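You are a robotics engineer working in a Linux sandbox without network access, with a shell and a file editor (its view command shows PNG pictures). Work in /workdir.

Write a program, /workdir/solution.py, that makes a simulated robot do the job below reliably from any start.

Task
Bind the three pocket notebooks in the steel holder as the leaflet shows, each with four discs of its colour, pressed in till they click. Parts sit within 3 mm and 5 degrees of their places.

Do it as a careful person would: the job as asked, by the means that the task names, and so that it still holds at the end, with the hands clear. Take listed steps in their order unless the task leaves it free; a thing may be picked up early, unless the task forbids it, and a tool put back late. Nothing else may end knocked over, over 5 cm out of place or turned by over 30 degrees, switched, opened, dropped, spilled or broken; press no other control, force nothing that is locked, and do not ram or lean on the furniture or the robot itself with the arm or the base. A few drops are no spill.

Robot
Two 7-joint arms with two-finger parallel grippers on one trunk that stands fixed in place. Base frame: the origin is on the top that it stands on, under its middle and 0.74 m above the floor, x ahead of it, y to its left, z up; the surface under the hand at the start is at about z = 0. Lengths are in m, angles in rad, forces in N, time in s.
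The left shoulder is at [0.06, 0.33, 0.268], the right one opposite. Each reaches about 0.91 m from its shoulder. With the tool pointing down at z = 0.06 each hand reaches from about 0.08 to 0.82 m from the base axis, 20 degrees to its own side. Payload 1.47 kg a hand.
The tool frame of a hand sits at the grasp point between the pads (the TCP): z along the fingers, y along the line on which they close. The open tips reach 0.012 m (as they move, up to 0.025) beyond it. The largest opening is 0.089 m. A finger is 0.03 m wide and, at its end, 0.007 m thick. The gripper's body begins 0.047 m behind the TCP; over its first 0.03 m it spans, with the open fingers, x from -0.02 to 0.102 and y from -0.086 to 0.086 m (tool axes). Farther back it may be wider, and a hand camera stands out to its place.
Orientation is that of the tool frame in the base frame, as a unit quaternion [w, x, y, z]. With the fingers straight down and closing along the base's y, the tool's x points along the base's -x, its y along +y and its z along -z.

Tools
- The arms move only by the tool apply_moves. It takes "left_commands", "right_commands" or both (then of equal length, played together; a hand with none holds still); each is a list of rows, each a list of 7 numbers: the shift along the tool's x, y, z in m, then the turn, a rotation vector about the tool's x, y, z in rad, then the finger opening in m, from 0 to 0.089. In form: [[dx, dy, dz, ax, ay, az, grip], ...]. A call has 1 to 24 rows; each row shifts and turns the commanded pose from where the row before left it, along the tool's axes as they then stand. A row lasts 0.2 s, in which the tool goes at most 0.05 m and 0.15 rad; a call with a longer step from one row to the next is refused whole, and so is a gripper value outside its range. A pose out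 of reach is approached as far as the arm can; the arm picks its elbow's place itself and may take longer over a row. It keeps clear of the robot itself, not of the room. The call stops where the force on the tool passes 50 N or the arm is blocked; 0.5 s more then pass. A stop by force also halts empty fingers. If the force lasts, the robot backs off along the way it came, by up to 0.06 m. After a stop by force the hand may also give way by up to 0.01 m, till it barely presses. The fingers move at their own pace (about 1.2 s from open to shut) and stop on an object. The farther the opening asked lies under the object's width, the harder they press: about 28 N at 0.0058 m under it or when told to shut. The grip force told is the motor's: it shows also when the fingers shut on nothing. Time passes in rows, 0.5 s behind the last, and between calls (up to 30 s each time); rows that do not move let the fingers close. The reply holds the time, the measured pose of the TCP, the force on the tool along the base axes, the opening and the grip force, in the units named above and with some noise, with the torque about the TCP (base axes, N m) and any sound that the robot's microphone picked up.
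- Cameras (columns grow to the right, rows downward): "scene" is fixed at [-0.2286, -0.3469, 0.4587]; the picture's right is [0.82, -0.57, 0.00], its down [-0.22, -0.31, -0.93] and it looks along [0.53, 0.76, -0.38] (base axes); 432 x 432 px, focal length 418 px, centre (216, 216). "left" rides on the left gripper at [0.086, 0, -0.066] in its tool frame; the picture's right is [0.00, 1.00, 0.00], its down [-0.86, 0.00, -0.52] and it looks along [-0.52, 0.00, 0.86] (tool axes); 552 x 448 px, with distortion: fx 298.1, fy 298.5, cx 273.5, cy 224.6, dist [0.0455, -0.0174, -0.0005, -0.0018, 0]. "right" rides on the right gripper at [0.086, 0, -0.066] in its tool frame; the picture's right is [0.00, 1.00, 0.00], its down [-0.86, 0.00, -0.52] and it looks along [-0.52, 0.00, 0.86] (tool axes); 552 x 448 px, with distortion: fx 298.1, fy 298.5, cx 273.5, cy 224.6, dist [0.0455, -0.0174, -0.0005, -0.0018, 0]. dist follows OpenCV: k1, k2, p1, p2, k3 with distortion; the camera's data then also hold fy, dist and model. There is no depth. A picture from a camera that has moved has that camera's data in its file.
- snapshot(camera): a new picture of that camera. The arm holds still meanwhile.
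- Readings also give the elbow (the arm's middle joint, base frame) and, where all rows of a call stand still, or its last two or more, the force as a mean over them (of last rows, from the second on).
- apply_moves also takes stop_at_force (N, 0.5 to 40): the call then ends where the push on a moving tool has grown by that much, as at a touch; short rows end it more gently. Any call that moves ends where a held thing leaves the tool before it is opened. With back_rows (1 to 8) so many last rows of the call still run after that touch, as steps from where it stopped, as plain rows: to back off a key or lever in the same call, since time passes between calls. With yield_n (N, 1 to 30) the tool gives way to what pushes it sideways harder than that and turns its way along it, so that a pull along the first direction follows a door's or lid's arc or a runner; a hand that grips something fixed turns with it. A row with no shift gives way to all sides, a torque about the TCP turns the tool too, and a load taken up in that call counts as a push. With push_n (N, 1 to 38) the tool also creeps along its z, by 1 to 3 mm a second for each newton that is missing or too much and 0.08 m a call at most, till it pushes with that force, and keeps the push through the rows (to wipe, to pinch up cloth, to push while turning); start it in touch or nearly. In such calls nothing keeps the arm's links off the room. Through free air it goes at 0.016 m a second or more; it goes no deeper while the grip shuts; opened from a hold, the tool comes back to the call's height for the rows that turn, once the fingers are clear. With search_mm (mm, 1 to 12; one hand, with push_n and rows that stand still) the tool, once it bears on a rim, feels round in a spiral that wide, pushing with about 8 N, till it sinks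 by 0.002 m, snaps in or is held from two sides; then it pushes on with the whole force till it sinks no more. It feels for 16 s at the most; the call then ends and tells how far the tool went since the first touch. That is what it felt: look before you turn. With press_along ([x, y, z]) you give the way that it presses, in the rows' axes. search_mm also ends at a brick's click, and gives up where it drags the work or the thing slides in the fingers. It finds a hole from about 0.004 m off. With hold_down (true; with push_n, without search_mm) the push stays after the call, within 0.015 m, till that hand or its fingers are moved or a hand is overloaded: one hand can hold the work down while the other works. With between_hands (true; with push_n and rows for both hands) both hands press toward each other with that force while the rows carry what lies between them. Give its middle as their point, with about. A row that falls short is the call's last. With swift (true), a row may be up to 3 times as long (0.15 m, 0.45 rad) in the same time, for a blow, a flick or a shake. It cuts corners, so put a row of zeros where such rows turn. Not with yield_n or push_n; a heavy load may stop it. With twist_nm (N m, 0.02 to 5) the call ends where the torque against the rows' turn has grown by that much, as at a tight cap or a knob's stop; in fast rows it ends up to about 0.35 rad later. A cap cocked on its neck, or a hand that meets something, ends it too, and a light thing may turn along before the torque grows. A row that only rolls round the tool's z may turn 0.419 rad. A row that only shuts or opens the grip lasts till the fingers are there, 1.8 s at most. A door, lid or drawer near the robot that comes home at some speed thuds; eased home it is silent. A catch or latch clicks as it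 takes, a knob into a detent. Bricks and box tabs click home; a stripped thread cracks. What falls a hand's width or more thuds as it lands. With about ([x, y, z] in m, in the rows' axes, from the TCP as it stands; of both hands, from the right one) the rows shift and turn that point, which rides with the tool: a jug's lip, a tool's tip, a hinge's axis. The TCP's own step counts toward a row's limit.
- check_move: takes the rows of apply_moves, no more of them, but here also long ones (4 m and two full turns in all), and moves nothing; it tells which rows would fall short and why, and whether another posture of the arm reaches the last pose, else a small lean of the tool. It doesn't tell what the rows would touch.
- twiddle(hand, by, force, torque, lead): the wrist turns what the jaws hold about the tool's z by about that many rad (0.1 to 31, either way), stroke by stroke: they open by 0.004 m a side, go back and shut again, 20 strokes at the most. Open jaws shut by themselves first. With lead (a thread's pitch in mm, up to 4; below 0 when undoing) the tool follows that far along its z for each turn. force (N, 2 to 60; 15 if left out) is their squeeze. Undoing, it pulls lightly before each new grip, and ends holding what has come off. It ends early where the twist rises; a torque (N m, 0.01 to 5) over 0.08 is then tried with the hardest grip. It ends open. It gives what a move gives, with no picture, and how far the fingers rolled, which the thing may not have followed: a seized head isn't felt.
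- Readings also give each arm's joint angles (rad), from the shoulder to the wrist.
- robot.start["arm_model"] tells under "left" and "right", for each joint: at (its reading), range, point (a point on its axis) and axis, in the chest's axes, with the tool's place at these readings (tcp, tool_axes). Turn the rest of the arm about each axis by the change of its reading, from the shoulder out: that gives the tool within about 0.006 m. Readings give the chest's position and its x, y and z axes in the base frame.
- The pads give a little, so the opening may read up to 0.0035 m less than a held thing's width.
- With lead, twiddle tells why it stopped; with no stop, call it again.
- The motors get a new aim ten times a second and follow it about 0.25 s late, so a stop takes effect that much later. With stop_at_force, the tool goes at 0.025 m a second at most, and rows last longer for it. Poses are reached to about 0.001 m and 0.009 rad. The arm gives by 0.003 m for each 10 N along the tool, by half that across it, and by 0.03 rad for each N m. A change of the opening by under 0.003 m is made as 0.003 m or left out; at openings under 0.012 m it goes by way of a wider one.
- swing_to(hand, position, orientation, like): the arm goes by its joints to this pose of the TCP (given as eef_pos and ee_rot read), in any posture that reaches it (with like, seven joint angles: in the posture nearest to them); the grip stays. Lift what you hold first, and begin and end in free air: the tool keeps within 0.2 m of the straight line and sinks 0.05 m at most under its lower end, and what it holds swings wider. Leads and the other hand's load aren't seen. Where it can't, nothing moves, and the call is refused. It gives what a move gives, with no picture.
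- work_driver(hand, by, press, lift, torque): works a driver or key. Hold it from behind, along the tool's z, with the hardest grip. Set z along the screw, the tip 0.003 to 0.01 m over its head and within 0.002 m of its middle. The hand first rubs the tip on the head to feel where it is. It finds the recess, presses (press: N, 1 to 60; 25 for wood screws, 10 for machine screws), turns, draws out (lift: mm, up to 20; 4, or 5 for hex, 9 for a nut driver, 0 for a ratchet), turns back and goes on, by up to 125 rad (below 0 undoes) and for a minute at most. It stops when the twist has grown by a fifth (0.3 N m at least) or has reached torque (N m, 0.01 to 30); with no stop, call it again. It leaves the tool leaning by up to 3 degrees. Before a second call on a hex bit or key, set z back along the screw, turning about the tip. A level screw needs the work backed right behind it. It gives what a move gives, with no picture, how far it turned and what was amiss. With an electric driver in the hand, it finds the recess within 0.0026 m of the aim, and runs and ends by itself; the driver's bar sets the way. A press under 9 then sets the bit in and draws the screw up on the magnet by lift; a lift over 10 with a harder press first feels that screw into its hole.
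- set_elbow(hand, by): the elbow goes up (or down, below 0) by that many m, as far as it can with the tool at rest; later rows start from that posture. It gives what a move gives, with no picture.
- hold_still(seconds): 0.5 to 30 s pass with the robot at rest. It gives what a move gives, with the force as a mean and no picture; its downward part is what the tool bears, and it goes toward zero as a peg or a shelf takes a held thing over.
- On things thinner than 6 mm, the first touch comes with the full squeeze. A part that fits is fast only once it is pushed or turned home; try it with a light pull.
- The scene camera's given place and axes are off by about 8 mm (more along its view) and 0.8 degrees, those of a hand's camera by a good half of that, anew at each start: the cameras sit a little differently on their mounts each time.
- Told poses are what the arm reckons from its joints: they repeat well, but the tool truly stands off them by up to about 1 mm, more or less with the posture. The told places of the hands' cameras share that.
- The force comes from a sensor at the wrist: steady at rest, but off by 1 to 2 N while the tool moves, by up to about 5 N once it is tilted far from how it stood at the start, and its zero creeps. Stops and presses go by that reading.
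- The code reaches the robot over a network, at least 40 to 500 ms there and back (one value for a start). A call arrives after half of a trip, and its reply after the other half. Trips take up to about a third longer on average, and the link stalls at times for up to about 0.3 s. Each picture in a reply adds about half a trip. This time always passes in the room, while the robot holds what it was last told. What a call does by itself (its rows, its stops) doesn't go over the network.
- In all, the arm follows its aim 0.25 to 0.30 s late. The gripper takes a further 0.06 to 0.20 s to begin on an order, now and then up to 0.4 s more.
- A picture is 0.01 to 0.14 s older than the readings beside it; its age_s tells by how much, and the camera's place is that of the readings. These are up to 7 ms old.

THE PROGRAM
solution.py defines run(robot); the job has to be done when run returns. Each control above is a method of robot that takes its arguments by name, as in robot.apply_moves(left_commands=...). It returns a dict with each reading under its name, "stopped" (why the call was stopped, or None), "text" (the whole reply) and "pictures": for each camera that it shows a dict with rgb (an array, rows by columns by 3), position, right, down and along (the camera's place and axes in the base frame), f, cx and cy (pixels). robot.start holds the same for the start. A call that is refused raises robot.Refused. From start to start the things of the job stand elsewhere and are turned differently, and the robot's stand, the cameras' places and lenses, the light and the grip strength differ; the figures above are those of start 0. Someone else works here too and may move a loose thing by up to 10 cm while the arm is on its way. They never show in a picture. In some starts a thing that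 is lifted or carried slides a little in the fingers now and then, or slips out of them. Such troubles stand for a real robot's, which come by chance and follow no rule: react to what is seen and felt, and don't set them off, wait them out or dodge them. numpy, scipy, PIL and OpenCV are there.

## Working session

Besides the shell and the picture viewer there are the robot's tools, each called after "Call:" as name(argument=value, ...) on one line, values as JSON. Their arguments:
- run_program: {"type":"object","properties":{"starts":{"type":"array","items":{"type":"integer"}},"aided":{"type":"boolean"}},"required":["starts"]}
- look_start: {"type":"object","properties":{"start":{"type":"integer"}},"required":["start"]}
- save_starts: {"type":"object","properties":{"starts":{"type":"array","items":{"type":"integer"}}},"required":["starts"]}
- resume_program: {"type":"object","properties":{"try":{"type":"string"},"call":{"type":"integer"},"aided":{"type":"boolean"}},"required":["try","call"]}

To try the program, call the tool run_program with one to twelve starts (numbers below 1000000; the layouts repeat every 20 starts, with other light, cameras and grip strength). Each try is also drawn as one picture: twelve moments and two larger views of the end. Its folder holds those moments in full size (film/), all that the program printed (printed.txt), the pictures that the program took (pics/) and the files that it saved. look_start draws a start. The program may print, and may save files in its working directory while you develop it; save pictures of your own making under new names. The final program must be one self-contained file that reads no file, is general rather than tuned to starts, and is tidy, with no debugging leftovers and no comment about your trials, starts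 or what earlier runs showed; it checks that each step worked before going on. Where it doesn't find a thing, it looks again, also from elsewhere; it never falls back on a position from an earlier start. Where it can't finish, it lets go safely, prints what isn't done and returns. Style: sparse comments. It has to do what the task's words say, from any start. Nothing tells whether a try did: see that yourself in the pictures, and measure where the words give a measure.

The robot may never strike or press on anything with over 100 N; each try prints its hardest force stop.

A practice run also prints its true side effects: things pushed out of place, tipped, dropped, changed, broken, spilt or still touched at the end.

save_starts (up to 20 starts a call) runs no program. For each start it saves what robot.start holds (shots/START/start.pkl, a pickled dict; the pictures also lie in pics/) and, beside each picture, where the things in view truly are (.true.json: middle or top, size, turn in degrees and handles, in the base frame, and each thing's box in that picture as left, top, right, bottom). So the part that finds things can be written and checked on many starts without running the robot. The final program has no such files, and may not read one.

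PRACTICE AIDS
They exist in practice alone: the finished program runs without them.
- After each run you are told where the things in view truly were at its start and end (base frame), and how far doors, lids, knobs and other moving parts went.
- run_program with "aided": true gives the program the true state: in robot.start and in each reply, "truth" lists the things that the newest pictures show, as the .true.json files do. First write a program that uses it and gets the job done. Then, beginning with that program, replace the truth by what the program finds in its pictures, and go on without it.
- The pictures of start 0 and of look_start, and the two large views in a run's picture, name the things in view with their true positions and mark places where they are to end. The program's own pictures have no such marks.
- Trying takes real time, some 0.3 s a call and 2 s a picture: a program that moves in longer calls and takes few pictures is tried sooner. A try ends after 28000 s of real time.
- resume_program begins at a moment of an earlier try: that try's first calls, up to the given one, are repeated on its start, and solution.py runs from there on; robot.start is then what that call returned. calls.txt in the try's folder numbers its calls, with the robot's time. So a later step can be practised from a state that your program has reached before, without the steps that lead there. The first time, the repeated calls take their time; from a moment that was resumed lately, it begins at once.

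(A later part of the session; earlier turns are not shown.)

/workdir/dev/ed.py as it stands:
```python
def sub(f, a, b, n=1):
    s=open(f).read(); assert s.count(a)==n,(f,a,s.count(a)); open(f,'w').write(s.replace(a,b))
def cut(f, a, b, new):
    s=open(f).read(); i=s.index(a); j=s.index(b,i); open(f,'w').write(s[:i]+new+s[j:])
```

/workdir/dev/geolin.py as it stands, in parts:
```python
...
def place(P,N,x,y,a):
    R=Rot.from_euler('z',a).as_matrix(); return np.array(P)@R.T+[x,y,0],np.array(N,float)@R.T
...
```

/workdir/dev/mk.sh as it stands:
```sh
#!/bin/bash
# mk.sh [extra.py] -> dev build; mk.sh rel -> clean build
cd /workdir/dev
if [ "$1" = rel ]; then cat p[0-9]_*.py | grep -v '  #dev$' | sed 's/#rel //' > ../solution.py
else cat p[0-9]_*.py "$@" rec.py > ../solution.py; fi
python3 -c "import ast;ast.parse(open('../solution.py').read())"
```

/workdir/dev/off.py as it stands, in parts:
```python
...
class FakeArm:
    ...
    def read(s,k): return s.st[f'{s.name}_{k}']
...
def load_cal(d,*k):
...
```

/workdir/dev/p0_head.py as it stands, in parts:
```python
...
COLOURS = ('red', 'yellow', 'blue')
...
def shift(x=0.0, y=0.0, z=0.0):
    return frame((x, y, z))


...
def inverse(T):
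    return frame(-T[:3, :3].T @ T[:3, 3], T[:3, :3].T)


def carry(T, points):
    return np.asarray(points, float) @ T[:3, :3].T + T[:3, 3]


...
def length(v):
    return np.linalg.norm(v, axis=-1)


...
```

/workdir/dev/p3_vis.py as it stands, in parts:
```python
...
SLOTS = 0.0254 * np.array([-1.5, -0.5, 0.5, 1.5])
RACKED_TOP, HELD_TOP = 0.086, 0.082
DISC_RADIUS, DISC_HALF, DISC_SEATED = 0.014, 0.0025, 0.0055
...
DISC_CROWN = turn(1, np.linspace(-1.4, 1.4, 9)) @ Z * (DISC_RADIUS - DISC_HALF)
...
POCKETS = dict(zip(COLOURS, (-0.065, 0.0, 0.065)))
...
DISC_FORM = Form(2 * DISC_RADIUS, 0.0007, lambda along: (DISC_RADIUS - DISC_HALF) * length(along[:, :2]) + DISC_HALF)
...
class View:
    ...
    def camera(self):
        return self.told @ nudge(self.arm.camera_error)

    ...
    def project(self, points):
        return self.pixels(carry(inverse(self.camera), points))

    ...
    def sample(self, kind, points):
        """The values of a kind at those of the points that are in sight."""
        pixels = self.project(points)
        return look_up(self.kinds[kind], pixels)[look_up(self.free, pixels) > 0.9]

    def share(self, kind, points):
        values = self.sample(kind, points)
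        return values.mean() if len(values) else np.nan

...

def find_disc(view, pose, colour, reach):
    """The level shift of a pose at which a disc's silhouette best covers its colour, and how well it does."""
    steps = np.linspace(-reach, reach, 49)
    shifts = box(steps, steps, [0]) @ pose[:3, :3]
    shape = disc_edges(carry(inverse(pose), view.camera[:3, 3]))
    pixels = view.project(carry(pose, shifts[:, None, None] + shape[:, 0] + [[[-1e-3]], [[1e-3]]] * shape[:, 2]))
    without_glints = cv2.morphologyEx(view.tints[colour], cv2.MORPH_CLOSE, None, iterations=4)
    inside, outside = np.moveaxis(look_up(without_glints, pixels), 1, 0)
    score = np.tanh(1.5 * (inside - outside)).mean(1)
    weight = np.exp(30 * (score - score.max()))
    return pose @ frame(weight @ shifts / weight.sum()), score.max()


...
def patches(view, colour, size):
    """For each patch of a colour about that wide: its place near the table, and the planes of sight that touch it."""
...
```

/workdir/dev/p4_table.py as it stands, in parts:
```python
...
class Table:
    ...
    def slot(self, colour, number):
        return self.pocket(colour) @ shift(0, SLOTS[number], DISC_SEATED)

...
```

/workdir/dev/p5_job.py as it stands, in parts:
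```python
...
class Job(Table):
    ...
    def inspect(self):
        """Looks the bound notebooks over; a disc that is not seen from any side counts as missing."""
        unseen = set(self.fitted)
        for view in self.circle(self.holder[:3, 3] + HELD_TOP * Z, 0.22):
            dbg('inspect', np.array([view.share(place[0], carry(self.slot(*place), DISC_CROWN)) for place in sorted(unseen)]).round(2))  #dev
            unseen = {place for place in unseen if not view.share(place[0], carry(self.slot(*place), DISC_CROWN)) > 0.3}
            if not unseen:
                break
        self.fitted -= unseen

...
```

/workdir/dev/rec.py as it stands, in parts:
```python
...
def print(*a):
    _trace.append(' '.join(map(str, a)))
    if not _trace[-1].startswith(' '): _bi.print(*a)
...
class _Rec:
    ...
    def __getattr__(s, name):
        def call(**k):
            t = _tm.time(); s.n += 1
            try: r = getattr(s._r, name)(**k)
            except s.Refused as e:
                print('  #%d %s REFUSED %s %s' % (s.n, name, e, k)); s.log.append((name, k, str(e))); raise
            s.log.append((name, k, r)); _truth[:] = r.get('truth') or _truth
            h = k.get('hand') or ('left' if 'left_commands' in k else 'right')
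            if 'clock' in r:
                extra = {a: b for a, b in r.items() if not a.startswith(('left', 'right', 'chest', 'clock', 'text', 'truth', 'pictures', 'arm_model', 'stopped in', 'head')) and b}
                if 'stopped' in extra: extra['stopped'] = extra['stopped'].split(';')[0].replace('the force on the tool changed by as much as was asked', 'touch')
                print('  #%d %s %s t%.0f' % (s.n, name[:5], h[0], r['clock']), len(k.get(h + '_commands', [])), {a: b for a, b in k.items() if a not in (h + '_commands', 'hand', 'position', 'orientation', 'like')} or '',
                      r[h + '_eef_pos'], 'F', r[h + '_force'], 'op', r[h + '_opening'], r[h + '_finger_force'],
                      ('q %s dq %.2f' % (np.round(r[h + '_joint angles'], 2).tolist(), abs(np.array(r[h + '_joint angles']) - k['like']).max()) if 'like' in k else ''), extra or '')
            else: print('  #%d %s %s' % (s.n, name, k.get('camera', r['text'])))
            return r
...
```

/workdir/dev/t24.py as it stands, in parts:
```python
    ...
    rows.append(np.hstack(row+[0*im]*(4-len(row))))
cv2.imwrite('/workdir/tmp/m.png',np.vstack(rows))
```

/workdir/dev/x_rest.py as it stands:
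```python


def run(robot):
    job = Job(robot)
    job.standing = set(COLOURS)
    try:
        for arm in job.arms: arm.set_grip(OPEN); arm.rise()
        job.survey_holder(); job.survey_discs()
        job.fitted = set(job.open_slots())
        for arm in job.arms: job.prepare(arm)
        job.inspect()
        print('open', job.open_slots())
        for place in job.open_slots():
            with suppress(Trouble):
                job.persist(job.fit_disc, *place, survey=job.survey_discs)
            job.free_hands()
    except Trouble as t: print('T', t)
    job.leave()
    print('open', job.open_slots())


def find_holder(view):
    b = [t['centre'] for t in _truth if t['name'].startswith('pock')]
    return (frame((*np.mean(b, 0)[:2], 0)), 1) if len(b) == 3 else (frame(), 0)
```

```bash
cd /workdir/dev; grep inspect ../runs/03[01]*/trace.txt; cat > t26.py <<'EOF'
exec(open('/workdir/dev/off.py').read())
def dbg(*a): pass
R={}
OLD=np.array([[0, 0, .011], [.005, 0, .009], [-.005, 0, .009], [0, 0, .006]])
for d in sorted(glob.glob('/workdir/runs/01[89]*')+glob.glob('/workdir/runs/02[079]*')+glob.glob('/workdir/runs/03[01]*')):
    t=open(d+'/trace.txt').read(); H=np.array(re.findall(r'\[(.*?)\]',[l for l in t.split('\n') if l.startswith('    calibrated')][-1])[1].split(),float)
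    vs,arms,log,holder=load_cal(d,lambda n,o,p:o>.08 and p['position'][2]<.33 and length(np.array(p['position'][:2])-H[:2])<.09)
    for v in vs:
        T=[x for x in v.truth if 'centre' in x]
        for c in COLOURS:
            pk=holder@shift(POCKETS[c],0,HELD_TOP)
            if not any(length(x['centre']-carry(pk,-.037*Z))<.004 for x in T): continue
            for y in SLOTS:
                s=pk@shift(0,y,DISC_SEATED); far=-np.sign(carry(inverse(s),v.camera[:3,3])[0])
                if len(v.sample(c,carry(s,DISC_CROWN)))<9: continue
                R.setdefault((c,any(length(x['centre']-s[:3,3])<.005 for x in T)),[]).append([v.share(c,carry(s,OLD)),v.share(c,carry(s,DISC_CROWN)),v.share(c,carry(s,DISC_CROWN[4:]*[far,1,1])),find_disc(v,s,c,.002)[1]])
for k in sorted(R):
    a=np.sort(np.array(R[k]),axis=0); print(k,len(a),*(a[:3] if k[1] else a[-3:]).round(2))
EOF
python3 t26.py
```

```text
../runs/030_start42/trace.txt:    inspect [1.   1.   1.   0.21 1.   1.   1.   1.   1.   1.   1.   1.  ]
../runs/030_start42/trace.txt:    inspect [0.35]
../runs/031_start42/trace.txt:    inspect [1.   1.   1.   0.22 1.   1.   1.   1.   1.   1.   1.   1.  ]
../runs/031_start42/trace.txt:    inspect [0.37]
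('blue', False) 83 [0.08 0.34 0.05 0.12] [0.09 0.35 0.06 0.13] [0.1  0.37 0.09 0.13]
('blue', True) 189 [0.79 0.91 0.84 0.46] [0.82 0.92 0.85 0.46] [0.85 0.92 0.85 0.48]
('red', False) 80 [0.   0.25 0.   0.29] [0.   0.27 0.   0.3 ] [0.   0.3  0.   0.32]
('red', True) 262 [0.65 0.87 0.76 0.61] [0.69 0.89 0.8  0.63] [0.7  0.89 0.8  0.63]
('yellow', False) 62 [0.   0.18 0.   0.19] [0.   0.18 0.   0.2 ] [0.   0.19 0.15 0.21]
('yellow', True) 248 [0.63 0.66 0.73 0.46] [0.66 0.69 0.73 0.61] [0.66 0.72 0.75 0.62]
```

```bash
cd /workdir/dev; cat > /tmp/e.py <<'EOF'
exec(open('/workdir/dev/ed.py').read())
sub('p3_vis.py',"def find_disc(",'''def in_slot(view, slot, colour):
    """Judges by the far half of the rim, which has no cover behind it."""
    near_side = carry(inverse(slot), view.camera[:3, 3])[0]
    return view.share(colour, carry(slot, DISC_CROWN[DISC_CROWN[:, 0] * near_side <= 0])) > 0.35


def find_disc(''')
cut('p5_job.py',"            dbg('inspect'","            if not unseen","""            unseen = {place for place in unseen if not in_slot(view, self.slot(*place), place[0])}
            dbg('inspect', unseen)  #dev
""")
EOF
python3 /tmp/e.py; ./mk.sh x_rest.py; python3 -c "
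exec(open('off.py').read().replace('__file__','\"off.py\"'));print(DISC_CROWN)"
```

```text
[[-0.0113  0.      0.002 ]
 [-0.01    0.      0.0057]
 [-0.0074  0.      0.0088]
 [-0.0039  0.      0.0108]
 [ 0.      0.      0.0115]
 [ 0.0039  0.      0.0108]
 [ 0.0074  0.      0.0088]
 [ 0.01    0.      0.0057]
 [ 0.0113  0.      0.002 ]]
```

Call:
resume_program(try="027_start42", call=349, aided=true)

```text
start 42: the program ran to its end; ended at 1048 s after 300 calls; force stops 0; side effects: none; picture: runs/032_start42/film.png
truly, at the start (base frame, m): pocket notebook middle [0.271, 0.533, 0.049], turned -72.0 degrees; pocket notebook middle [0.333, 0.553, 0.049], turned -72.0 degrees; binding disc middle [0.222, 0.055, 0.026], turned -83.0 degrees; binding disc middle [0.279, 0.1, 0.026], turned -83.0 degrees; binding disc middle [0.335, 0.146, 0.026], turned -83.0 degrees; binding disc middle [0.217, 0.092, 0.026], turned -83.0 degrees; binding disc middle [0.269, 0.176, 0.026], turned -83.0 degrees; binding disc middle [0.283, 0.063, 0.026], turned -83.0 degrees; binding disc middle [0.33, 0.183, 0.026], turned -83.0 degrees; binding disc middle [0.212, 0.13, 0.026], turned -83.0 degrees; binding disc middle [0.274, 0.138, 0.026], turned -83.0 degrees; binding disc middle [0.34, 0.108, 0.026], turned -83.0 degrees; binding disc middle [0.345, 0.07, 0.026], turned -83.0 degrees; thumb nut middle [0.407, -0.06, 0.017], turned 90.0 degrees; urethane buffer middle [0.347, -0.06, 0.02], turned -90.0 degrees; thumb nut middle [0.407, -0.12, 0.017], turned 90.0 degrees
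truly, at the end (base frame, m): pocket notebook middle [0.272, 0.325, 0.045], turned -90.0 degrees; pocket notebook middle [0.337, 0.324, 0.045], turned -90.0 degrees; pocket notebook middle [0.402, 0.324, 0.045], turned -90.0 degrees; binding disc middle [0.272, 0.363, 0.088], turned -90.0 degrees; binding disc middle [0.272, 0.337, 0.088], turned -90.0 degrees; binding disc middle [0.272, 0.287, 0.088], turned -90.0 degrees; binding disc middle [0.337, 0.362, 0.088], turned -90.0 degrees; binding disc middle [0.337, 0.312, 0.088], turned -90.0 degrees; binding disc middle [0.337, 0.286, 0.088], turned -90.0 degrees; binding disc middle [0.402, 0.362, 0.088], turned 90.0 degrees; binding disc middle [0.402, 0.337, 0.088], turned -90.0 degrees; binding disc middle [0.402, 0.286, 0.088], turned -90.0 degrees; binding disc middle [0.402, 0.312, 0.088], turned -90.0 degrees; short punch pin middle [0.402, -0.307, 0.03], turned -90.0 degrees; die plate middle [0.297, -0.325, 0.047], turned -90.0 degrees; pin block middle [0.402, -0.325, 0.015], turned -90.0 degrees
open [('blue', 3)]
stray blue [0.1989 0.221  0.0025] tilt 0 share 0.97 [('bind', [0.198, 0.222, 0.003], 13.0, 90)]
ways 0 0 124 [('right', np.float64(1.05))] #47
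setback: the fallen blue disc had to be moved into the open
stray blue [0.4203 0.1741 0.003 ] tilt 3 share 0.74 [('bind', [0.419, 0.175, 0.003], 61.0, 90)]
stray blue [0.42   0.1738 0.0021] tilt 1 share 0.73 [('bind', [0.419, 0.175, 0.003], 61.0, 90)]
ways 0 22 22 [('right', np.float64(0.17))] #94
setback: the blue disc is not where it was
stray blue [0.407  0.0837 0.0053] tilt 2 share 0.53 [('bind', [0.407, 0.083, 0.003], 6.0, 90)]
stray blue [0.4064 0.0827 0.0057] tilt 1 share 0.62 [('bind', [0.407, 0.083, 0.003], 6.0, 90)]
stray blue [0.4959 0.1091 0.0176] tilt 39 share 0.00 []
stray blue [0.489  0.1133 0.0322] tilt 49 share 0.00 []
setback: a blue part is not found
stray blue [0.4079 0.0825 0.0034] tilt 1 share 0.57 [('bind', [0.407, 0.083, 0.003], 6.0, 90)]
stray blue [0.4079 0.0819 0.0027] tilt 1 share 0.70 [('bind', [0.407, 0.083, 0.003], 6.0, 90)]
ways 0 20 20 [('left', np.float64(0.27))] #190
setback: no arm gets there
stray blue [0.502  0.1072 0.0372] tilt 81 share 0.00 []
stray blue [0.502  0.1072 0.0372] tilt 81 share 0.00 []
stray blue [0.3764 0.015  0.0167] tilt 90 share 0.61 [('bind', [0.377, 0.014, 0.014], 0.0, 133)]
stray blue [0.3764 0.0147 0.017 ] tilt 89 share 0.63 [('bind', [0.377, 0.014, 0.014], 0.0, 133)]
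ways 40 0 40 [('left', np.float64(0.28))] #273
open []
```

Call:
resume_program(try="027_start42", call=478, aided=true)

```text
start 42: the program ran to its end; ended at 1104 s after 206 calls; force stops 0; side effects: none; picture: runs/033_start42/film.png
truly, at the start (base frame, m): pocket notebook middle [0.271, 0.533, 0.049], turned -72.0 degrees; pocket notebook middle [0.333, 0.553, 0.049], turned -72.0 degrees; binding disc middle [0.222, 0.055, 0.026], turned -83.0 degrees; binding disc middle [0.279, 0.1, 0.026], turned -83.0 degrees; binding disc middle [0.335, 0.146, 0.026], turned -83.0 degrees; binding disc middle [0.217, 0.092, 0.026], turned -83.0 degrees; binding disc middle [0.269, 0.176, 0.026], turned -83.0 degrees; binding disc middle [0.283, 0.063, 0.026], turned -83.0 degrees; binding disc middle [0.33, 0.183, 0.026], turned -83.0 degrees; binding disc middle [0.212, 0.13, 0.026], turned -83.0 degrees; binding disc middle [0.274, 0.138, 0.026], turned -83.0 degrees; binding disc middle [0.34, 0.108, 0.026], turned -83.0 degrees; binding disc middle [0.345, 0.07, 0.026], turned -83.0 degrees; thumb nut middle [0.407, -0.06, 0.017], turned 90.0 degrees; urethane buffer middle [0.347, -0.06, 0.02], turned -90.0 degrees; thumb nut middle [0.407, -0.12, 0.017], turned 90.0 degrees
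truly, at the end (base frame, m): pocket notebook middle [0.272, 0.325, 0.045], turned -90.0 degrees; pocket notebook middle [0.337, 0.324, 0.045], turned -90.0 degrees; pocket notebook middle [0.402, 0.324, 0.045], turned -90.0 degrees; binding disc middle [0.272, 0.363, 0.088], turned -90.0 degrees; binding disc middle [0.272, 0.337, 0.088], turned -90.0 degrees; binding disc middle [0.272, 0.312, 0.088], turned -90.0 degrees; binding disc middle [0.272, 0.287, 0.088], turned -90.0 degrees; binding disc middle [0.337, 0.362, 0.088], turned -90.0 degrees; binding disc middle [0.337, 0.337, 0.088], turned -90.0 degrees; binding disc middle [0.337, 0.312, 0.088], turned -90.0 degrees; binding disc middle [0.337, 0.286, 0.088], turned -90.0 degrees; binding disc middle [0.212, 0.315, 0.003], turned -13.0 degrees; binding disc middle [0.402, 0.337, 0.088], turned -90.0 degrees; binding disc middle [0.402, 0.286, 0.088], turned -90.0 degrees; binding disc middle [0.402, 0.312, 0.088], turned -90.0 degrees; short punch pin middle [0.402, -0.307, 0.03], turned -90.0 degrees
open [('blue', 3)]
stray blue [0.2138 0.3138 0.0031] tilt 3 share 0.99 [('bind', [0.212, 0.315, 0.003], -13.0, 90)]
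ways 0 0 1 [('left', np.float64(3.78))] #50
setback: no arm gets there
stray blue [0.2134 0.3136 0.0031] tilt 2 share 1.00 [('bind', [0.212, 0.315, 0.003], -13.0, 90)]
ways 0 0 1 [('left', np.float64(4.45))] #73
setback: no arm gets there
stray blue [0.2135 0.3138 0.0032] tilt 2 share 1.00 [('bind', [0.212, 0.315, 0.003], -13.0, 90)]
ways 0 0 1 [('left', np.float64(4.58))] #96
setback: no arm gets there
stray blue [0.4939 0.1147 0.0154] tilt 88 share 0.00 []
stray blue [0.4939 0.1147 0.0156] tilt 88 share 0.00 []
stray blue [0.2133 0.3138 0.0029] tilt 2 share 1.00 [('bind', [0.212, 0.315, 0.003], -13.0, 90)]
ways 0 0 1 [('left', np.float64(5.87))] #147
setback: no arm gets there
stray blue [0.2136 0.3137 0.003 ] tilt 3 share 0.94 [('bind', [0.212, 0.315, 0.003], -13.0, 90)]
ways 0 0 1 [('left', np.float64(6.64))] #173
setback: no arm gets there
stray blue [0.2136 0.314  0.0027] tilt 3 share 0.98 [('bind', [0.212, 0.315, 0.003], -13.0, 90)]
ways 0 0 1 [('left', np.float64(6.51))] #201
setback: no arm gets there
open [('blue', 3)]
```

```bash
cd /workdir/runs; awk '/#47 /,/#68 /' 032_start42/trace.txt | cut -c1-190; echo ...; awk '/#190 /,/#225 /' 032_start42/trace.txt | cut -c1-190; echo; awk '/#50 /,/#58 /' 033_start42/trace.txt | cut -c1-400; cd ../dev; grep -B5 'stray blue .0.4[02]' ../runs/032_start42/trace.txt | grep snap | tr '\n' ' '
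```

```text
  #47 snapshot left
stray blue [0.1989 0.221  0.0025] tilt 0 share 0.97 [('bind', [0.198, 0.222, 0.003], 13.0, 90)]
    bare 0.447 0.447
ways 0 0 124 [('right', np.float64(1.05))] #47
  #48 apply r t601 2  [0.3242, -0.474, 0.328] F [0.4, 0.2, -0.6] op 0.0376 0.0  
  #49 swing l t605 0  [0.1108, 0.625, 0.3281] F [0.0, 0.0, 0.1] op 0.0884 0.0 q [-1.36, -0.61, -0.03, 2.3, -0.02, 1.45, 0.02] dq 0.04 
  #50 swing r t608 0  [0.4774, -0.1512, 0.2601] F [0.6, 0.0, -0.9] op 0.0376 0.0 q [0.35, -0.17, 0.06, 2.16, -0.02, 1.02, -0.03] dq 0.01 
  #51 swing r t610 0  [0.199, 0.2252, 0.1457] F [0.4, 0.5, -0.5] op 0.0376 0.1 q [1.17, 0.28, 0.16, 2.02, -0.06, 0.6, -0.04] dq 0.03 
  #52 check_move every row is in reach
  #53 apply r t612 5  [0.2001, 0.2261, 0.0726] F [0.8, 0.4, -0.3] op 0.0376 0.0  
  #54 snapshot right
    seat [0.0015 0.     0.0007] 0.8690813 [0.1974 0.2218 0.0025] [('bind', [0.198, 0.222, 0.003], 13.0, 90)]
  #55 apply r t614 2  [0.1976, 0.2247, 0.0418] F [0.7, 0.4, 0.1] op 0.0376 0.2  
  #56 apply r t618 17 {'stop_at_force': 4} [0.1987, 0.2283, 0.0275] F [0.6, 0.1, 0.5] op 0.0376 0.0  {'stopped': 'stopped in row 15 (right hand): touch'}
  #57 apply r t620 2  [0.1985, 0.2282, 0.0282] F [0.1, 1.6, 2.2] op 0.0279 28.2  
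  #58 apply r t621 3  [0.199, 0.2276, 0.0391] F [0.7, 0.7, -0.4] op 0.0279 27.9  
  #59 apply r t623 5  [0.1991, 0.2275, 0.152] F [0.8, 0.7, -0.4] op 0.0279 28.1  
  #60 swing r t627 0  [0.4071, 0.1742, 0.1461] F [0.6, 0.2, -0.7] op 0.0279 28.0 q [0.95, 0.55, 0.03, 1.52, -0.02, 1.07, -2.16] dq 0.00 
  #61 check_move every row is in reach
  #62 apply r t628 4  [0.407, 0.1743, 0.0583] F [0.5, 0.4, -0.4] op 0.0279 27.9  
  #63 apply r t632 16 {'stop_at_force': 3} [0.4063, 0.1745, 0.0289] F [0.7, 0.4, -0.2] op 0.0279 27.7  {'stopped': 'stopped in row 16 (right hand): touch'}
  #64 apply r t634 2  [0.4064, 0.1746, 0.0288] F [-0.2, -0.9, 3.0] op 0.0279 28.6  
  #65 apply r t635 2  [0.4066, 0.1748, 0.0268] F [0.4, 0.2, -0.6] op 0.0385 0.1  
setback: the fallen blue disc had to be moved into the open
   at fit_disc ('blue', 3) #65 [('bind', [0.419, 0.175, 0.003], 61.0, 90)]
  #66 apply r t637 5  [0.4069, 0.1747, 0.1406] F [0.4, 0.4, -0.6] op 0.0385 0.1  
  #67 swing r t639 0  [0.3286, 0.1044, 0.3159] F [0.2, 0.3, -0.1] op 0.0385 0.0 q [0.8, 0.2, 0.16, 1.53, 0.13, 1.52, -2.19] dq 0.04 
  #68 apply r t641 2  [0.3292, 0.1047, 0.3159] F [0.1, 0.6, -0.3] op 0.0889 0.0  
...
  #190 snapshot left
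stray blue [0.4079 0.0819 0.0027] tilt 1 share 0.70 [('bind', [0.407, 0.083, 0.003], 6.0, 90)]
    bare 0.46176977634429917 0.447
ways 0 20 20 [('left', np.float64(0.27))] #190
  #191 apply l t856 2  [0.4098, 0.0883, 0.1859] F [-0.2, -0.4, 0.2] op 0.0381 0.0  
  #192 swing l t859 0  [0.3961, 0.0797, 0.1439] F [-0.1, -0.3, 0.4] op 0.0381 0.1 q [0.39, -0.03, 0.24, 2.33, 0.05, 0.88, -2.37] dq 0.07 
  #193 check_move every row is in reach
  #194 apply l t861 5  [0.3964, 0.0797, 0.0709] F [-0.1, -0.3, 0.4] op 0.0381 0.0  
  #195 snapshot left
    seat [-0.0003  0.      0.0005] 0.755344 [0.4082 0.0824 0.0027] [('bind', [0.407, 0.083, 0.003], 6.0, 90)]
  #196 apply l t863 2  [0.3974, 0.0804, 0.0404] F [-0.2, -0.4, 0.3] op 0.0381 0.1  
  #197 apply l t866 17 {'stop_at_force': 4} [0.397, 0.0802, 0.0256] F [-0.2, -0.3, 1.2] op 0.0381 0.2  {'stopped': 'stopped in row 14 (left hand): touch'}
  #198 apply l t868 2  [0.3971, 0.0802, 0.0262] F [0.1, -1.3, 2.4] op 0.0279 27.8  
  #199 apply l t870 3  [0.3963, 0.0806, 0.0373] F [-0.5, -0.3, 0.1] op 0.0279 27.8  
  #200 apply r t872 2  [0.3231, -0.4736, 0.3281] F [0.9, 0.4, -0.7] op 0.0176 0.0  
    meeting 0.18367654374888082 [0.2377 0.0418 0.3044] [-0.3719 -0.7495 -0.5478] [-0.295   0.6549 -0.6958]
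  #201 apply l t876 5  [0.3958, 0.0806, 0.1553] F [-0.3, -0.4, 0.0] op 0.0279 27.4  
  #202 swing l t882 0  [0.2375, 0.0417, 0.3042] F [-0.2, -0.1, 0.2] op 0.0279 27.9 q [0.12, -0.63, 0.22, 2.61, 1.1, 1.51, 1.7] dq 0.01 
  #203 swing r t884 0  [0.277, -0.0775, 0.4036] F [1.3, 1.8, 0.6] op 0.0176 0.1 q [0.57, -0.61, -0.18, 2.28, 0.7, 1.49, 0.64] dq 0.01 
  #204 check_move every row is in reach
  #205 apply r t886 6  [0.255, -0.0292, 0.3521] F [1.2, 1.8, 0.8] op 0.0176 0.1  
  #206 snapshot right
  #207 apply r t890 15 {'stop_at_force': 4} [0.2418, 0.0007, 0.3201] F [1.4, 1.2, 0.9] op 0.0176 0.0  
  #208 apply r t892 2  [0.2415, -0.0002, 0.3196] F [0.5, -1.1, 0.7] op 0.0053 26.6  
  #209 apply l t894 2  [0.2376, 0.0421, 0.3049] F [-0.2, 0.0, 0.3] op 0.0376 0.0  
  #210 apply l t896 8  [0.2829, 0.1323, 0.3706] F [-0.2, -0.3, 0.2] op 0.0376 0.0  
  #211 swing l t899 0  [0.1107, 0.6259, 0.3283] F [-0.3, -0.4, 0.4] op 0.0376 0.0 q [-1.36, -0.61, -0.03, 2.3, -0.02, 1.46, 0.02] dq 0.04 
  #212 swing_to REFUSED it found no way there; nothing moved {'hand': 'right', 'position': [0.3874970871494272, 0.3626533330355333, 0.15369676862227094], 'like': [1.3687660990881003, 1.22197
  #213 swing r t902 0  [0.3219, 0.231, 0.3148] F [0.9, 0.8, 0.0] op 0.0053 25.7 q [1.23, 0.28, -0.18, 1.53, 0.26, 1.09, 0.97] dq 0.01 
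  #214 swing_to REFUSED it found no way there; nothing moved {'hand': 'right', 'position': [0.3874970871494272, 0.3626533330355333, 0.15369676862227094], 'like': [1.3687660990881003, 1.22197
  #215 swing r t904 0  [0.2937, 0.353, 0.1577] F [1.1, 0.6, -1.1] op 0.0053 26.0 q [1.36, 0.83, -0.14, 1.09, -0.02, 1.03, 1.25] dq 0.01 
  #216 swing_to REFUSED it found no way there; nothing moved {'hand': 'right', 'position': [0.3874970871494272, 0.3626533330355333, 0.15369676862227094], 'like': [1.3687660990881003, 1.22197
    shunned right [0.3875 0.3627 0.1092] [ 1.3688  1.222  -0.3119  0.5073 -0.2949  1.2612  1.3541] [0.004]
setback: no arm gets there
   at fit_disc ('blue', 3) #216 [('bind', [0.298, 0.357, 0.13], 92.0, 169)]
  #217 swing r t907 0  [0.3763, 0.0242, 0.159] F [0.9, 0.6, -0.7] op 0.0053 26.2 q [0.98, 0.1, -0.14, 2.13, 0.02, 0.92, 2.4] dq 0.04 
  #218 check_move every row is in reach
  #219 apply r t909 4  [0.3757, 0.0245, 0.0707] F [0.7, 0.4, -0.6] op 0.0053 26.0  
  #220 apply r t913 17 {'stop_at_force': 3} [0.3765, 0.0243, 0.0426] F [0.6, 0.2, 0.2] op 0.0053 26.5  {'stopped': 'stopped in row 17 (right hand): touch'}
  #221 apply r t914 2  [0.3768, 0.0246, 0.0425] F [-0.2, -0.8, 3.8] op 0.0053 26.7  
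  #222 apply r t916 2  [0.3768, 0.0246, 0.0425] F [0.7, 0.3, -0.6] op 0.018 0.1  
  #223 apply r t918 4  [0.3758, 0.0248, 0.1392] F [0.7, 0.7, -0.8] op 0.018 0.0  
  #224 swing r t920 0  [0.284, 0.1345, 0.3161] F [0.2, -0.1, -1.0] op 0.018 0.0 q [1.16, 0.25, 0.04, 1.45, -0.15, 1.58, 2.39] dq 0.04 
  #225 apply r t922 2  [0.2843, 0.1343, 0.3159] F [0.7, 0.1, -1.0] op 0.0889 0.1  

  #50 snapshot left
stray blue [0.2138 0.3138 0.0031] tilt 3 share 0.99 [('bind', [0.212, 0.315, 0.003], -13.0, 90)]
    bare 0.447 0.447
ways 0 0 1 [('left', np.float64(3.78))] #50
  #51 apply l t841 2  [0.2138, 0.2984, 0.1861] F [-0.3, -0.3, 0.1] op 0.0385 0.0  
  #52 swing l t842 0  [0.2182, 0.2762, 0.1719] F [-0.4, -0.2, 0.2] op 0.0385 0.0 q [0.32, -1.32, 0.12, 3.05, 0.03, 1.37, 2.06] dq 0.01 
  #53 swing l t843 0  [0.2073, 0.277, 0.1536] F [-0.4, -0.6, 0.0] op 0.0385 0.2 q [0.58, -1.19, 0.11, 3.05, -0.14, 1.37, 2.18] dq 0.02 
  #54 swing l t845 0  [0.2052, 0.2765, 0.145] F [-0.4, -0.5, 0.0] op 0.0385 0.1 q [0.76, -1.08, 0.18, 3.06, -0.23, 1.37, 2.24] dq 0.04 
  #55 swing l t846 0  [0.2109, 0.3056, 0.145] F [-0.4, -0.7, 0.2] op 0.0385 0.1 q [0.96, -0.84, 0.13, 3.04, -0.46, 1.48, 2.43] dq 0.01 
  #56 check_move left hand would fall short: row 5, 6 (row 5: the arm would meet the robot's body; short by 0.013 m and 0.0 rad; no clear posture reaches the last pose from here; it does with the tool turned by [0.07, 0.175, 0.175] rad about the base axes)
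    shunned left [0.2109 0.3057 0.0299] [ 0.9768 -0.8474  0.1221  3.0378 -0.4673  1.4779  2.4289] [0.0123]
setback: no arm gets there
   at fit_disc ('blue', 3) #56 [('bind', [0.212, 0.315, 0.003], -13.0, 90)]
  #57 swing l t848 0  [0.2846, 0.0761, 0.3163] F [-0.3, -0.4, 0.1] op 0.0385 0.1 q [0.94, -0.39, 0.02, 2.16, -0.16, 1.48, 2.16] dq 0.03 
  #58 apply l t850 2  [0.2849, 0.0759, 0.316] F [-0.2, -0.4, 0.2] op 0.0889 0.0  
  #87 snapshot left   #89 snapshot left   #94 snapshot right   #117 snapshot right   #121 snapshot left   #125 snapshot right   #184 snapshot right   #186 snapshot right   #190 snapshot left 
```

```bash
cd /workdir/dev; cat > t27.py <<'EOF'
exec(open('/workdir/dev/off.py').read())
vs,arms,log,holder=load_cal('/workdir/runs/032_start42',lambda n,o,p:o>.08 and p['position'][2]<.3 and (80<n<95 or 112<n<126 or 178<n<191))
ims=[]
for v in vs:
    p=np.array([.419,.175,.003] if v.n<100 else [.407,.083,.003]); u=v.project(p); c=tuple(map(float,u))
    im=cv2.resize(cv2.getRectSubPix(v.rgb[:,:,::-1].copy(),(60,60),c),None,fx=3,fy=3,interpolation=cv2.INTER_CUBIC)
    ti=cv2.resize(np.uint8((cv2.getRectSubPix(v.tints['blue'],(60,60),c)*200+50).clip(0,255)),None,fx=3,fy=3)[...,None].repeat(3,2)
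    cv2.putText(im,'%d %s %s'%(v.n,v.arm.name[0],v.rgb[int(u[1]),int(u[0])]),(2,12),0,.4,(255,255,255))
    m=[pl for at,pl in patches(v,'blue',.028) if length(at-p)<.03]
    if m:
        e=(m[0][:,:3]@p-m[0][:,3]+DISC_FORM.reach(m[0][:,:3]))*1e3; print(v.n,v.arm.name,e[::4].round(1))
    ims.append(np.vstack([im,ti]))
ims=ims[:14]+[0*ims[0]]*(14-len(ims))
cv2.imwrite('/workdir/tmp/m.png',np.vstack([np.hstack(ims[:7]),np.hstack(ims[7:])]))
EOF
python3 t27.py; grep -E 'calibrated|fingers' ../runs/032_start42/trace.txt ../runs/027_start42/trace.txt | cut -c1-200
```

```text
81 right [ 0.5  0.5  0.3 -0.3 -0.8 -1.2 -1.1 -0.9 -0.5  0.2]
87 left [-1.9 -1.   0.4  1.2  1.3  0.9 -0.2 -1.5 -2.4 -2.2]
89 left [-2.  -1.4 -0.6  0.6  1.   0.7 -0.  -0.8 -1.5 -2.3]
94 right [-0.9 -0.1  0.5  0.9  0.6  0.2 -0.6 -1.4 -1.6 -1.4]
115 right [ 2.   1.6  0.7 -0.5 -1.7 -2.4 -2.1 -1.3 -0.1  1.1]
117 right [ 0.1 -1.  -1.7 -2.  -1.5 -0.5  0.2  0.9  0.9  0.8]
121 left [-1.  -0.6 -0.   0.4  0.5  0.3 -0.2 -0.9 -1.3 -1.3]
125 right [-0.4  0.3  0.7  0.8  0.3 -0.1 -0.8 -1.4 -1.1 -0.9]
180 left [-1.5 -0.5  0.7  1.   1.   0.4 -0.5 -1.4 -2.2 -2.2]
184 right [ 0.4  1.   0.7  0.2 -0.5 -1.  -1.5 -1.4 -0.6 -0.1]
186 right [-1.4 -1.2 -0.5  0.3  0.7  0.7  0.5 -0.3 -1.  -1.4]
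190 left [-1.3 -0.4  0.1  0.8  0.9  0.6 -0.3 -1.2 -1.8 -1.6]
../runs/032_start42/trace.txt:    fingers 0.9482758620689655 [-0.0012 -0.0001 -0.0003 -0.0042  0.0002  0.0009]
../runs/032_start42/trace.txt:    fingers 0.8448275862068966 [ 0.0011  0.0002  0.0037 -0.0019 -0.0019 -0.0001]
../runs/032_start42/trace.txt:    calibrated left 0.9333333333333333 [-0.0008 -0.0003 -0.0001 -0.0048 -0.0011  0.0025] [0.3387 0.3245 0.    ] 0.0008434189585323073
../runs/032_start42/trace.txt:    calibrated right 0.9495798319327731 [ 0.0014  0.0003  0.0047 -0.0062 -0.0076  0.0008] [0.3368 0.3246 0.    ] -0.0017208249080716304
../runs/027_start42/trace.txt:    fingers 0.9655172413793104 [-0.0007 -0.0007 -0.0007 -0.0021 -0.0003  0.0007]
../runs/027_start42/trace.txt:    fingers 0.9655172413793104 [ 0.0009  0.0007  0.004  -0.0007 -0.0034 -0.0007]
../runs/027_start42/trace.txt:    calibrated left 0.9207419898819561 [-0.0007 -0.0009 -0.0003 -0.0076 -0.0015  0.002 ] [0.3387 0.3247 0.    ] 0.0021535009564577724
../runs/027_start42/trace.txt:    calibrated right 0.9423868312757202 [ 0.0004  0.0004  0.0042 -0.0031 -0.0007 -0.0019] [0.337  0.3256 0.    ] 0.0023056895791905884
../runs/027_start42/trace.txt:setback: the fingers missed the part
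```

View /workdir/tmp/m.png

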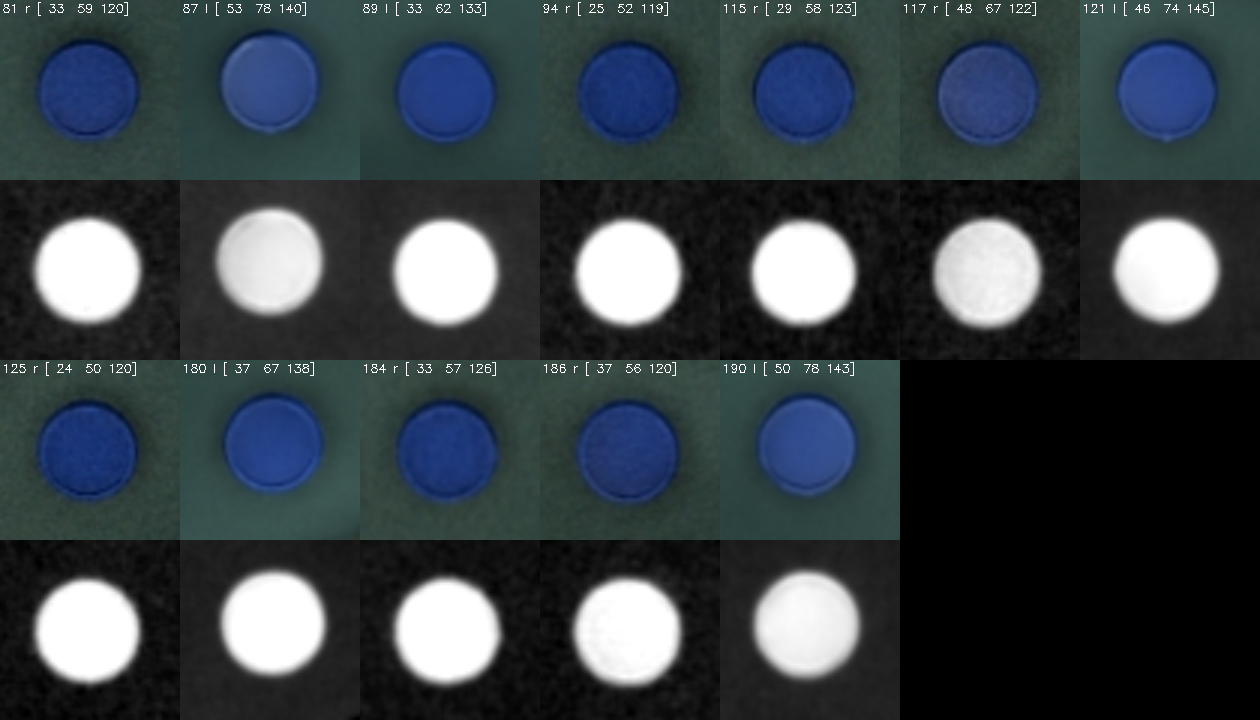

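```bash
cd /workdir/dev; sed -n '/^def patches/,/^def book_under/p' p3_vis.py; cat t10.py | head -60; cat t15.py; ls ../tmp/*.pkl
```

```text
def patches(view, colour, size):
    """For each patch of a colour about that wide: its place near the table, and the planes of sight that touch it."""
    tint, least = view.tints[colour], {'red': 0.75, 'yellow': 1.0, 'blue': 0.33}[colour]
    high, low = cv2.dilate(tint, None, iterations=3), cv2.erode(tint, None, iterations=3)
    over = np.where(high * view.free > least, tint - np.minimum((high + low) / 2, 1.3 * least), -1)
    fine = cv2.resize(over, None, fx=3, fy=3)
    eye = view.camera[:3, 3]
    for contour in cv2.findContours(np.uint8(fine > 0), cv2.RETR_EXTERNAL, cv2.CHAIN_APPROX_SIMPLE)[0]:
        hull = view.on_plane((cv2.convexHull(contour) - 1) / 3, 0.015)
        middle, radius = cv2.minEnclosingCircle(np.float32(hull[:, :2]))
        if 0.7 < 2 * radius / size < 1.35:
            planes = unit(np.cross(hull[(hull @ ring(40).T).argmax(0)] - eye, np.cross(Z, ring(40))))
            yield np.array([*middle, 0.015]), np.c_[planes, planes @ eye]


def fit_patches(planes, place, form):
    """The pose, z along its upward normal, at which a flat part touches the planes, and the share that it touches."""
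    def errors(x):
        pose, fringe = nudge(x), x[6]
        return (planes[:, :3] @ pose[:3, 3] - planes[:, 3] + form.reach(planes[:, :3] @ pose[:3, :3])) / form.slack + fringe

    turns = np.r_[np.outer(np.arange(-2, 2) * np.pi / 4, Z), 1.1 * ring(6)]
    x = min((least_squares(lambda x: np.r_[2 * errors(x), x[3:5], x[6]], np.r_[place, start, 0], loss='cauchy',
                           x_scale=[1, 1, 1, 50, 50, 50, 1000], max_nfev=60) for start in turns), key=lambda f: f.cost).x
    pose = nudge(x)
    return pose if pose[2, 2] > 0 else pose @ spin(0, np.pi), (abs(errors(x)) < 1).mean() * (-1.1 < x[6] < 2.2)


def book_under(view, cover, colour):
exec(open('/workdir/dev/off.py').read())
K=lambda n,o,p:o>.08 and p['position'][2]<.3
vs,arms,log,holder=load_cal('/workdir/runs/018_start10',K)
T={'y1':('yellow',[0.34,0.145,0.0025]),'b1':('blue',[0.423,-0.026,0.0025]),'b2':('blue',[0.412,0.145,0.0025]),'r1':('red',[0.348,0.007,0.0215]),'r2':('red',[0.375,0.099,0.0215]),
   'rs':('red',[0.252,0.066,0.026]),'buf':('red',[0.347,-0.11,0.02])}
sel=[v for v in vs if 82<v.n<256 and v.opening>.08 and v.camera[2,3]<.3]
def mk(field):
  def patches(view, colour, size):
    fine = cv2.resize(field(view,colour), None, fx=3, fy=3)
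    eye = view.camera[:3, 3]
    for contour in cv2.findContours(np.uint8(fine > 0), cv2.RETR_EXTERNAL, cv2.CHAIN_APPROX_SIMPLE)[0]:
        hull = view.on_plane((cv2.convexHull(contour) - 1) / 3, 0.015)
        middle, radius = cv2.minEnclosingCircle(np.float32(hull[:, :2]))
        if len(hull) > 5 and 0.7 < 2 * radius / size < 1.35:
            planes = unit(np.cross(hull - eye, np.roll(hull, 1, axis=0) - eye))
            planes *= np.sign(planes @ (eye - hull.mean(0)))[:, None]
            walk = np.cumsum(length(hull - np.roll(hull, 1, axis=0)))
            planes = planes[np.searchsorted(walk, walk[-1] * np.arange(40) / 40)]
            yield np.array([*middle, 0.015]), np.c_[planes, planes @ eye]
  return patches
def fitp(planes, place, reach, slack):
    def errors(x):
        pose = nudge(x)
        return (planes[:, :3] @ pose[:3, 3] - planes[:, 3] + reach(planes[:, :3] @ pose[:3, :3]) + x[6]) / slack
    turns = np.r_[[0*Z], 1.1 * ring(6)]
    x = min((least_squares(lambda x: np.r_[2 * errors(x), x[3:5], x[6] / slack], np.r_[place, start, 0], loss='cauchy',
                           x_scale=[1, 1, 1, 50, 50, 50, 1], max_nfev=60) for start in turns), key=lambda f: f.cost).x
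    pose = nudge(x)
    return pose if pose[2, 2] > 0 else pose @ spin(0, np.pi), (abs(errors(x)) < 1).mean(), x[6]
def gam(v,c):
    r,g,b=np.moveaxis(cv2.GaussianBlur(np.float32(v.rgb),(0,0),.6),2,0); top=np.maximum(np.maximum(r,g),b)+12
    return {'red':np.minimum(r-1.6*g+.6*b,r-b)/top-.28,'yellow':np.minimum(2*g-r-b,r-b)/top-.28,'blue':(b-g)/top-.1}[c]

def tint(v,c):
    r,g,b=np.moveaxis(cv2.GaussianBlur(np.float32(v.rgb),(0,0),.6),2,0); top=np.maximum(np.maximum(r,g),b)+OFF
    return {'red':(r-1.6*g+.6*b)/top/.35,'yellow':np.minimum(2*g-r-b,r-b)/top/.25,'blue':(b-np.maximum(r,g))/top/.45}[c]
def mid(it,w):
  def f(v,c):
    t=tint(v,c); hi,lo=cv2.dilate(t,None,iterations=it),cv2.erode(t,None,iterations=it); seed={'red':.7,'yellow':1,'blue':.3}[c]
    return np.where((hi>seed)&(v.free>0),t-np.minimum(w*hi+(1-w)*lo,1.3*seed),-1)
  return f
def ch(v,c):
    chroma = cv2.GaussianBlur(v.chroma[c], (0, 0), 0.6) * v.free
    return chroma - np.maximum(.3 * v.brightness, .18 * cv2.dilate(chroma, None, iterations=3))
v3=load_cal('/workdir/runs/019_start3',K)[0]; v10=load_cal('/workdir/runs/019_start10',K)[0]
good=lambda vs,a,b:[v for v in vs if a<v.n<b and v.opening>.08 and v.camera[2,3]<.3]
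T={k:(*x,sel) for k,x in T.items()}
T['bs']=('blue',[.215,-.112,.026],good(v3,355,520)); T['yf']=('yellow',[.368,.117,.0215],good(v10,180,286)); T['ys']=('yellow',[.412,.02,.026],good(v10,0,215))
for name,f,OFF in (('lib',0,0),):
  print(name)
  for k,(c,p,sel) in T.items():
    p=np.array(p); ok=[]
    for v in sel:
        if length(v.camera[:3,3]-p)>.33: continue
        m=[x for x in patches(v,c,.028) if length(x[0]-p)<.025]
        if m: ok.append((v,m[0]))
    out=[]
    for i in range(len(ok)-3):
        P,sh,bias=fitp(np.concatenate([m[1] for _,m in ok[i:i+4]]),ok[i][1][0],disc_reach,.0007)
        out.append('z%.0f t%.0f s%.2f b%.1f'%((P[2,3]-p[2])*1e3,np.degrees(np.arccos(P[2,2])),sh,bias*1e3))
exec(open('/workdir/dev/off.py').read())
vs,arms,log,holder=load_cal('/workdir/runs/021_start16',lambda n,o,p:110<n<125 or n>335)
p=np.array([.396,.396,.015]); ok=[]
for v in vs:
    m=[x for x in patches(v,'yellow',.12) if length(x[0]-p)<.12]
    print(v.n,v.camera[:3,3],[x[0] for x in m])
    if m: ok.append((v,m[0]))
ims=[]
for i in range(len(ok)-2):
    pl=np.concatenate([m[1] for _,m in ok[i:i+3]])
    P,sh=fit_patches(pl,p,cover_reach,.002)
    e=pl[:,:3]@P[:3,3]-pl[:,3]+cover_reach(pl[:,:3]@P[:3,:3])
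    print(ok[i][0].n,P[:3,3],np.degrees(np.arccos(P[2,2])),np.degrees(heading(P)),sh,np.percentile(e,[10,50,90]))
../tmp/col.pkl
../tmp/hov.pkl
```

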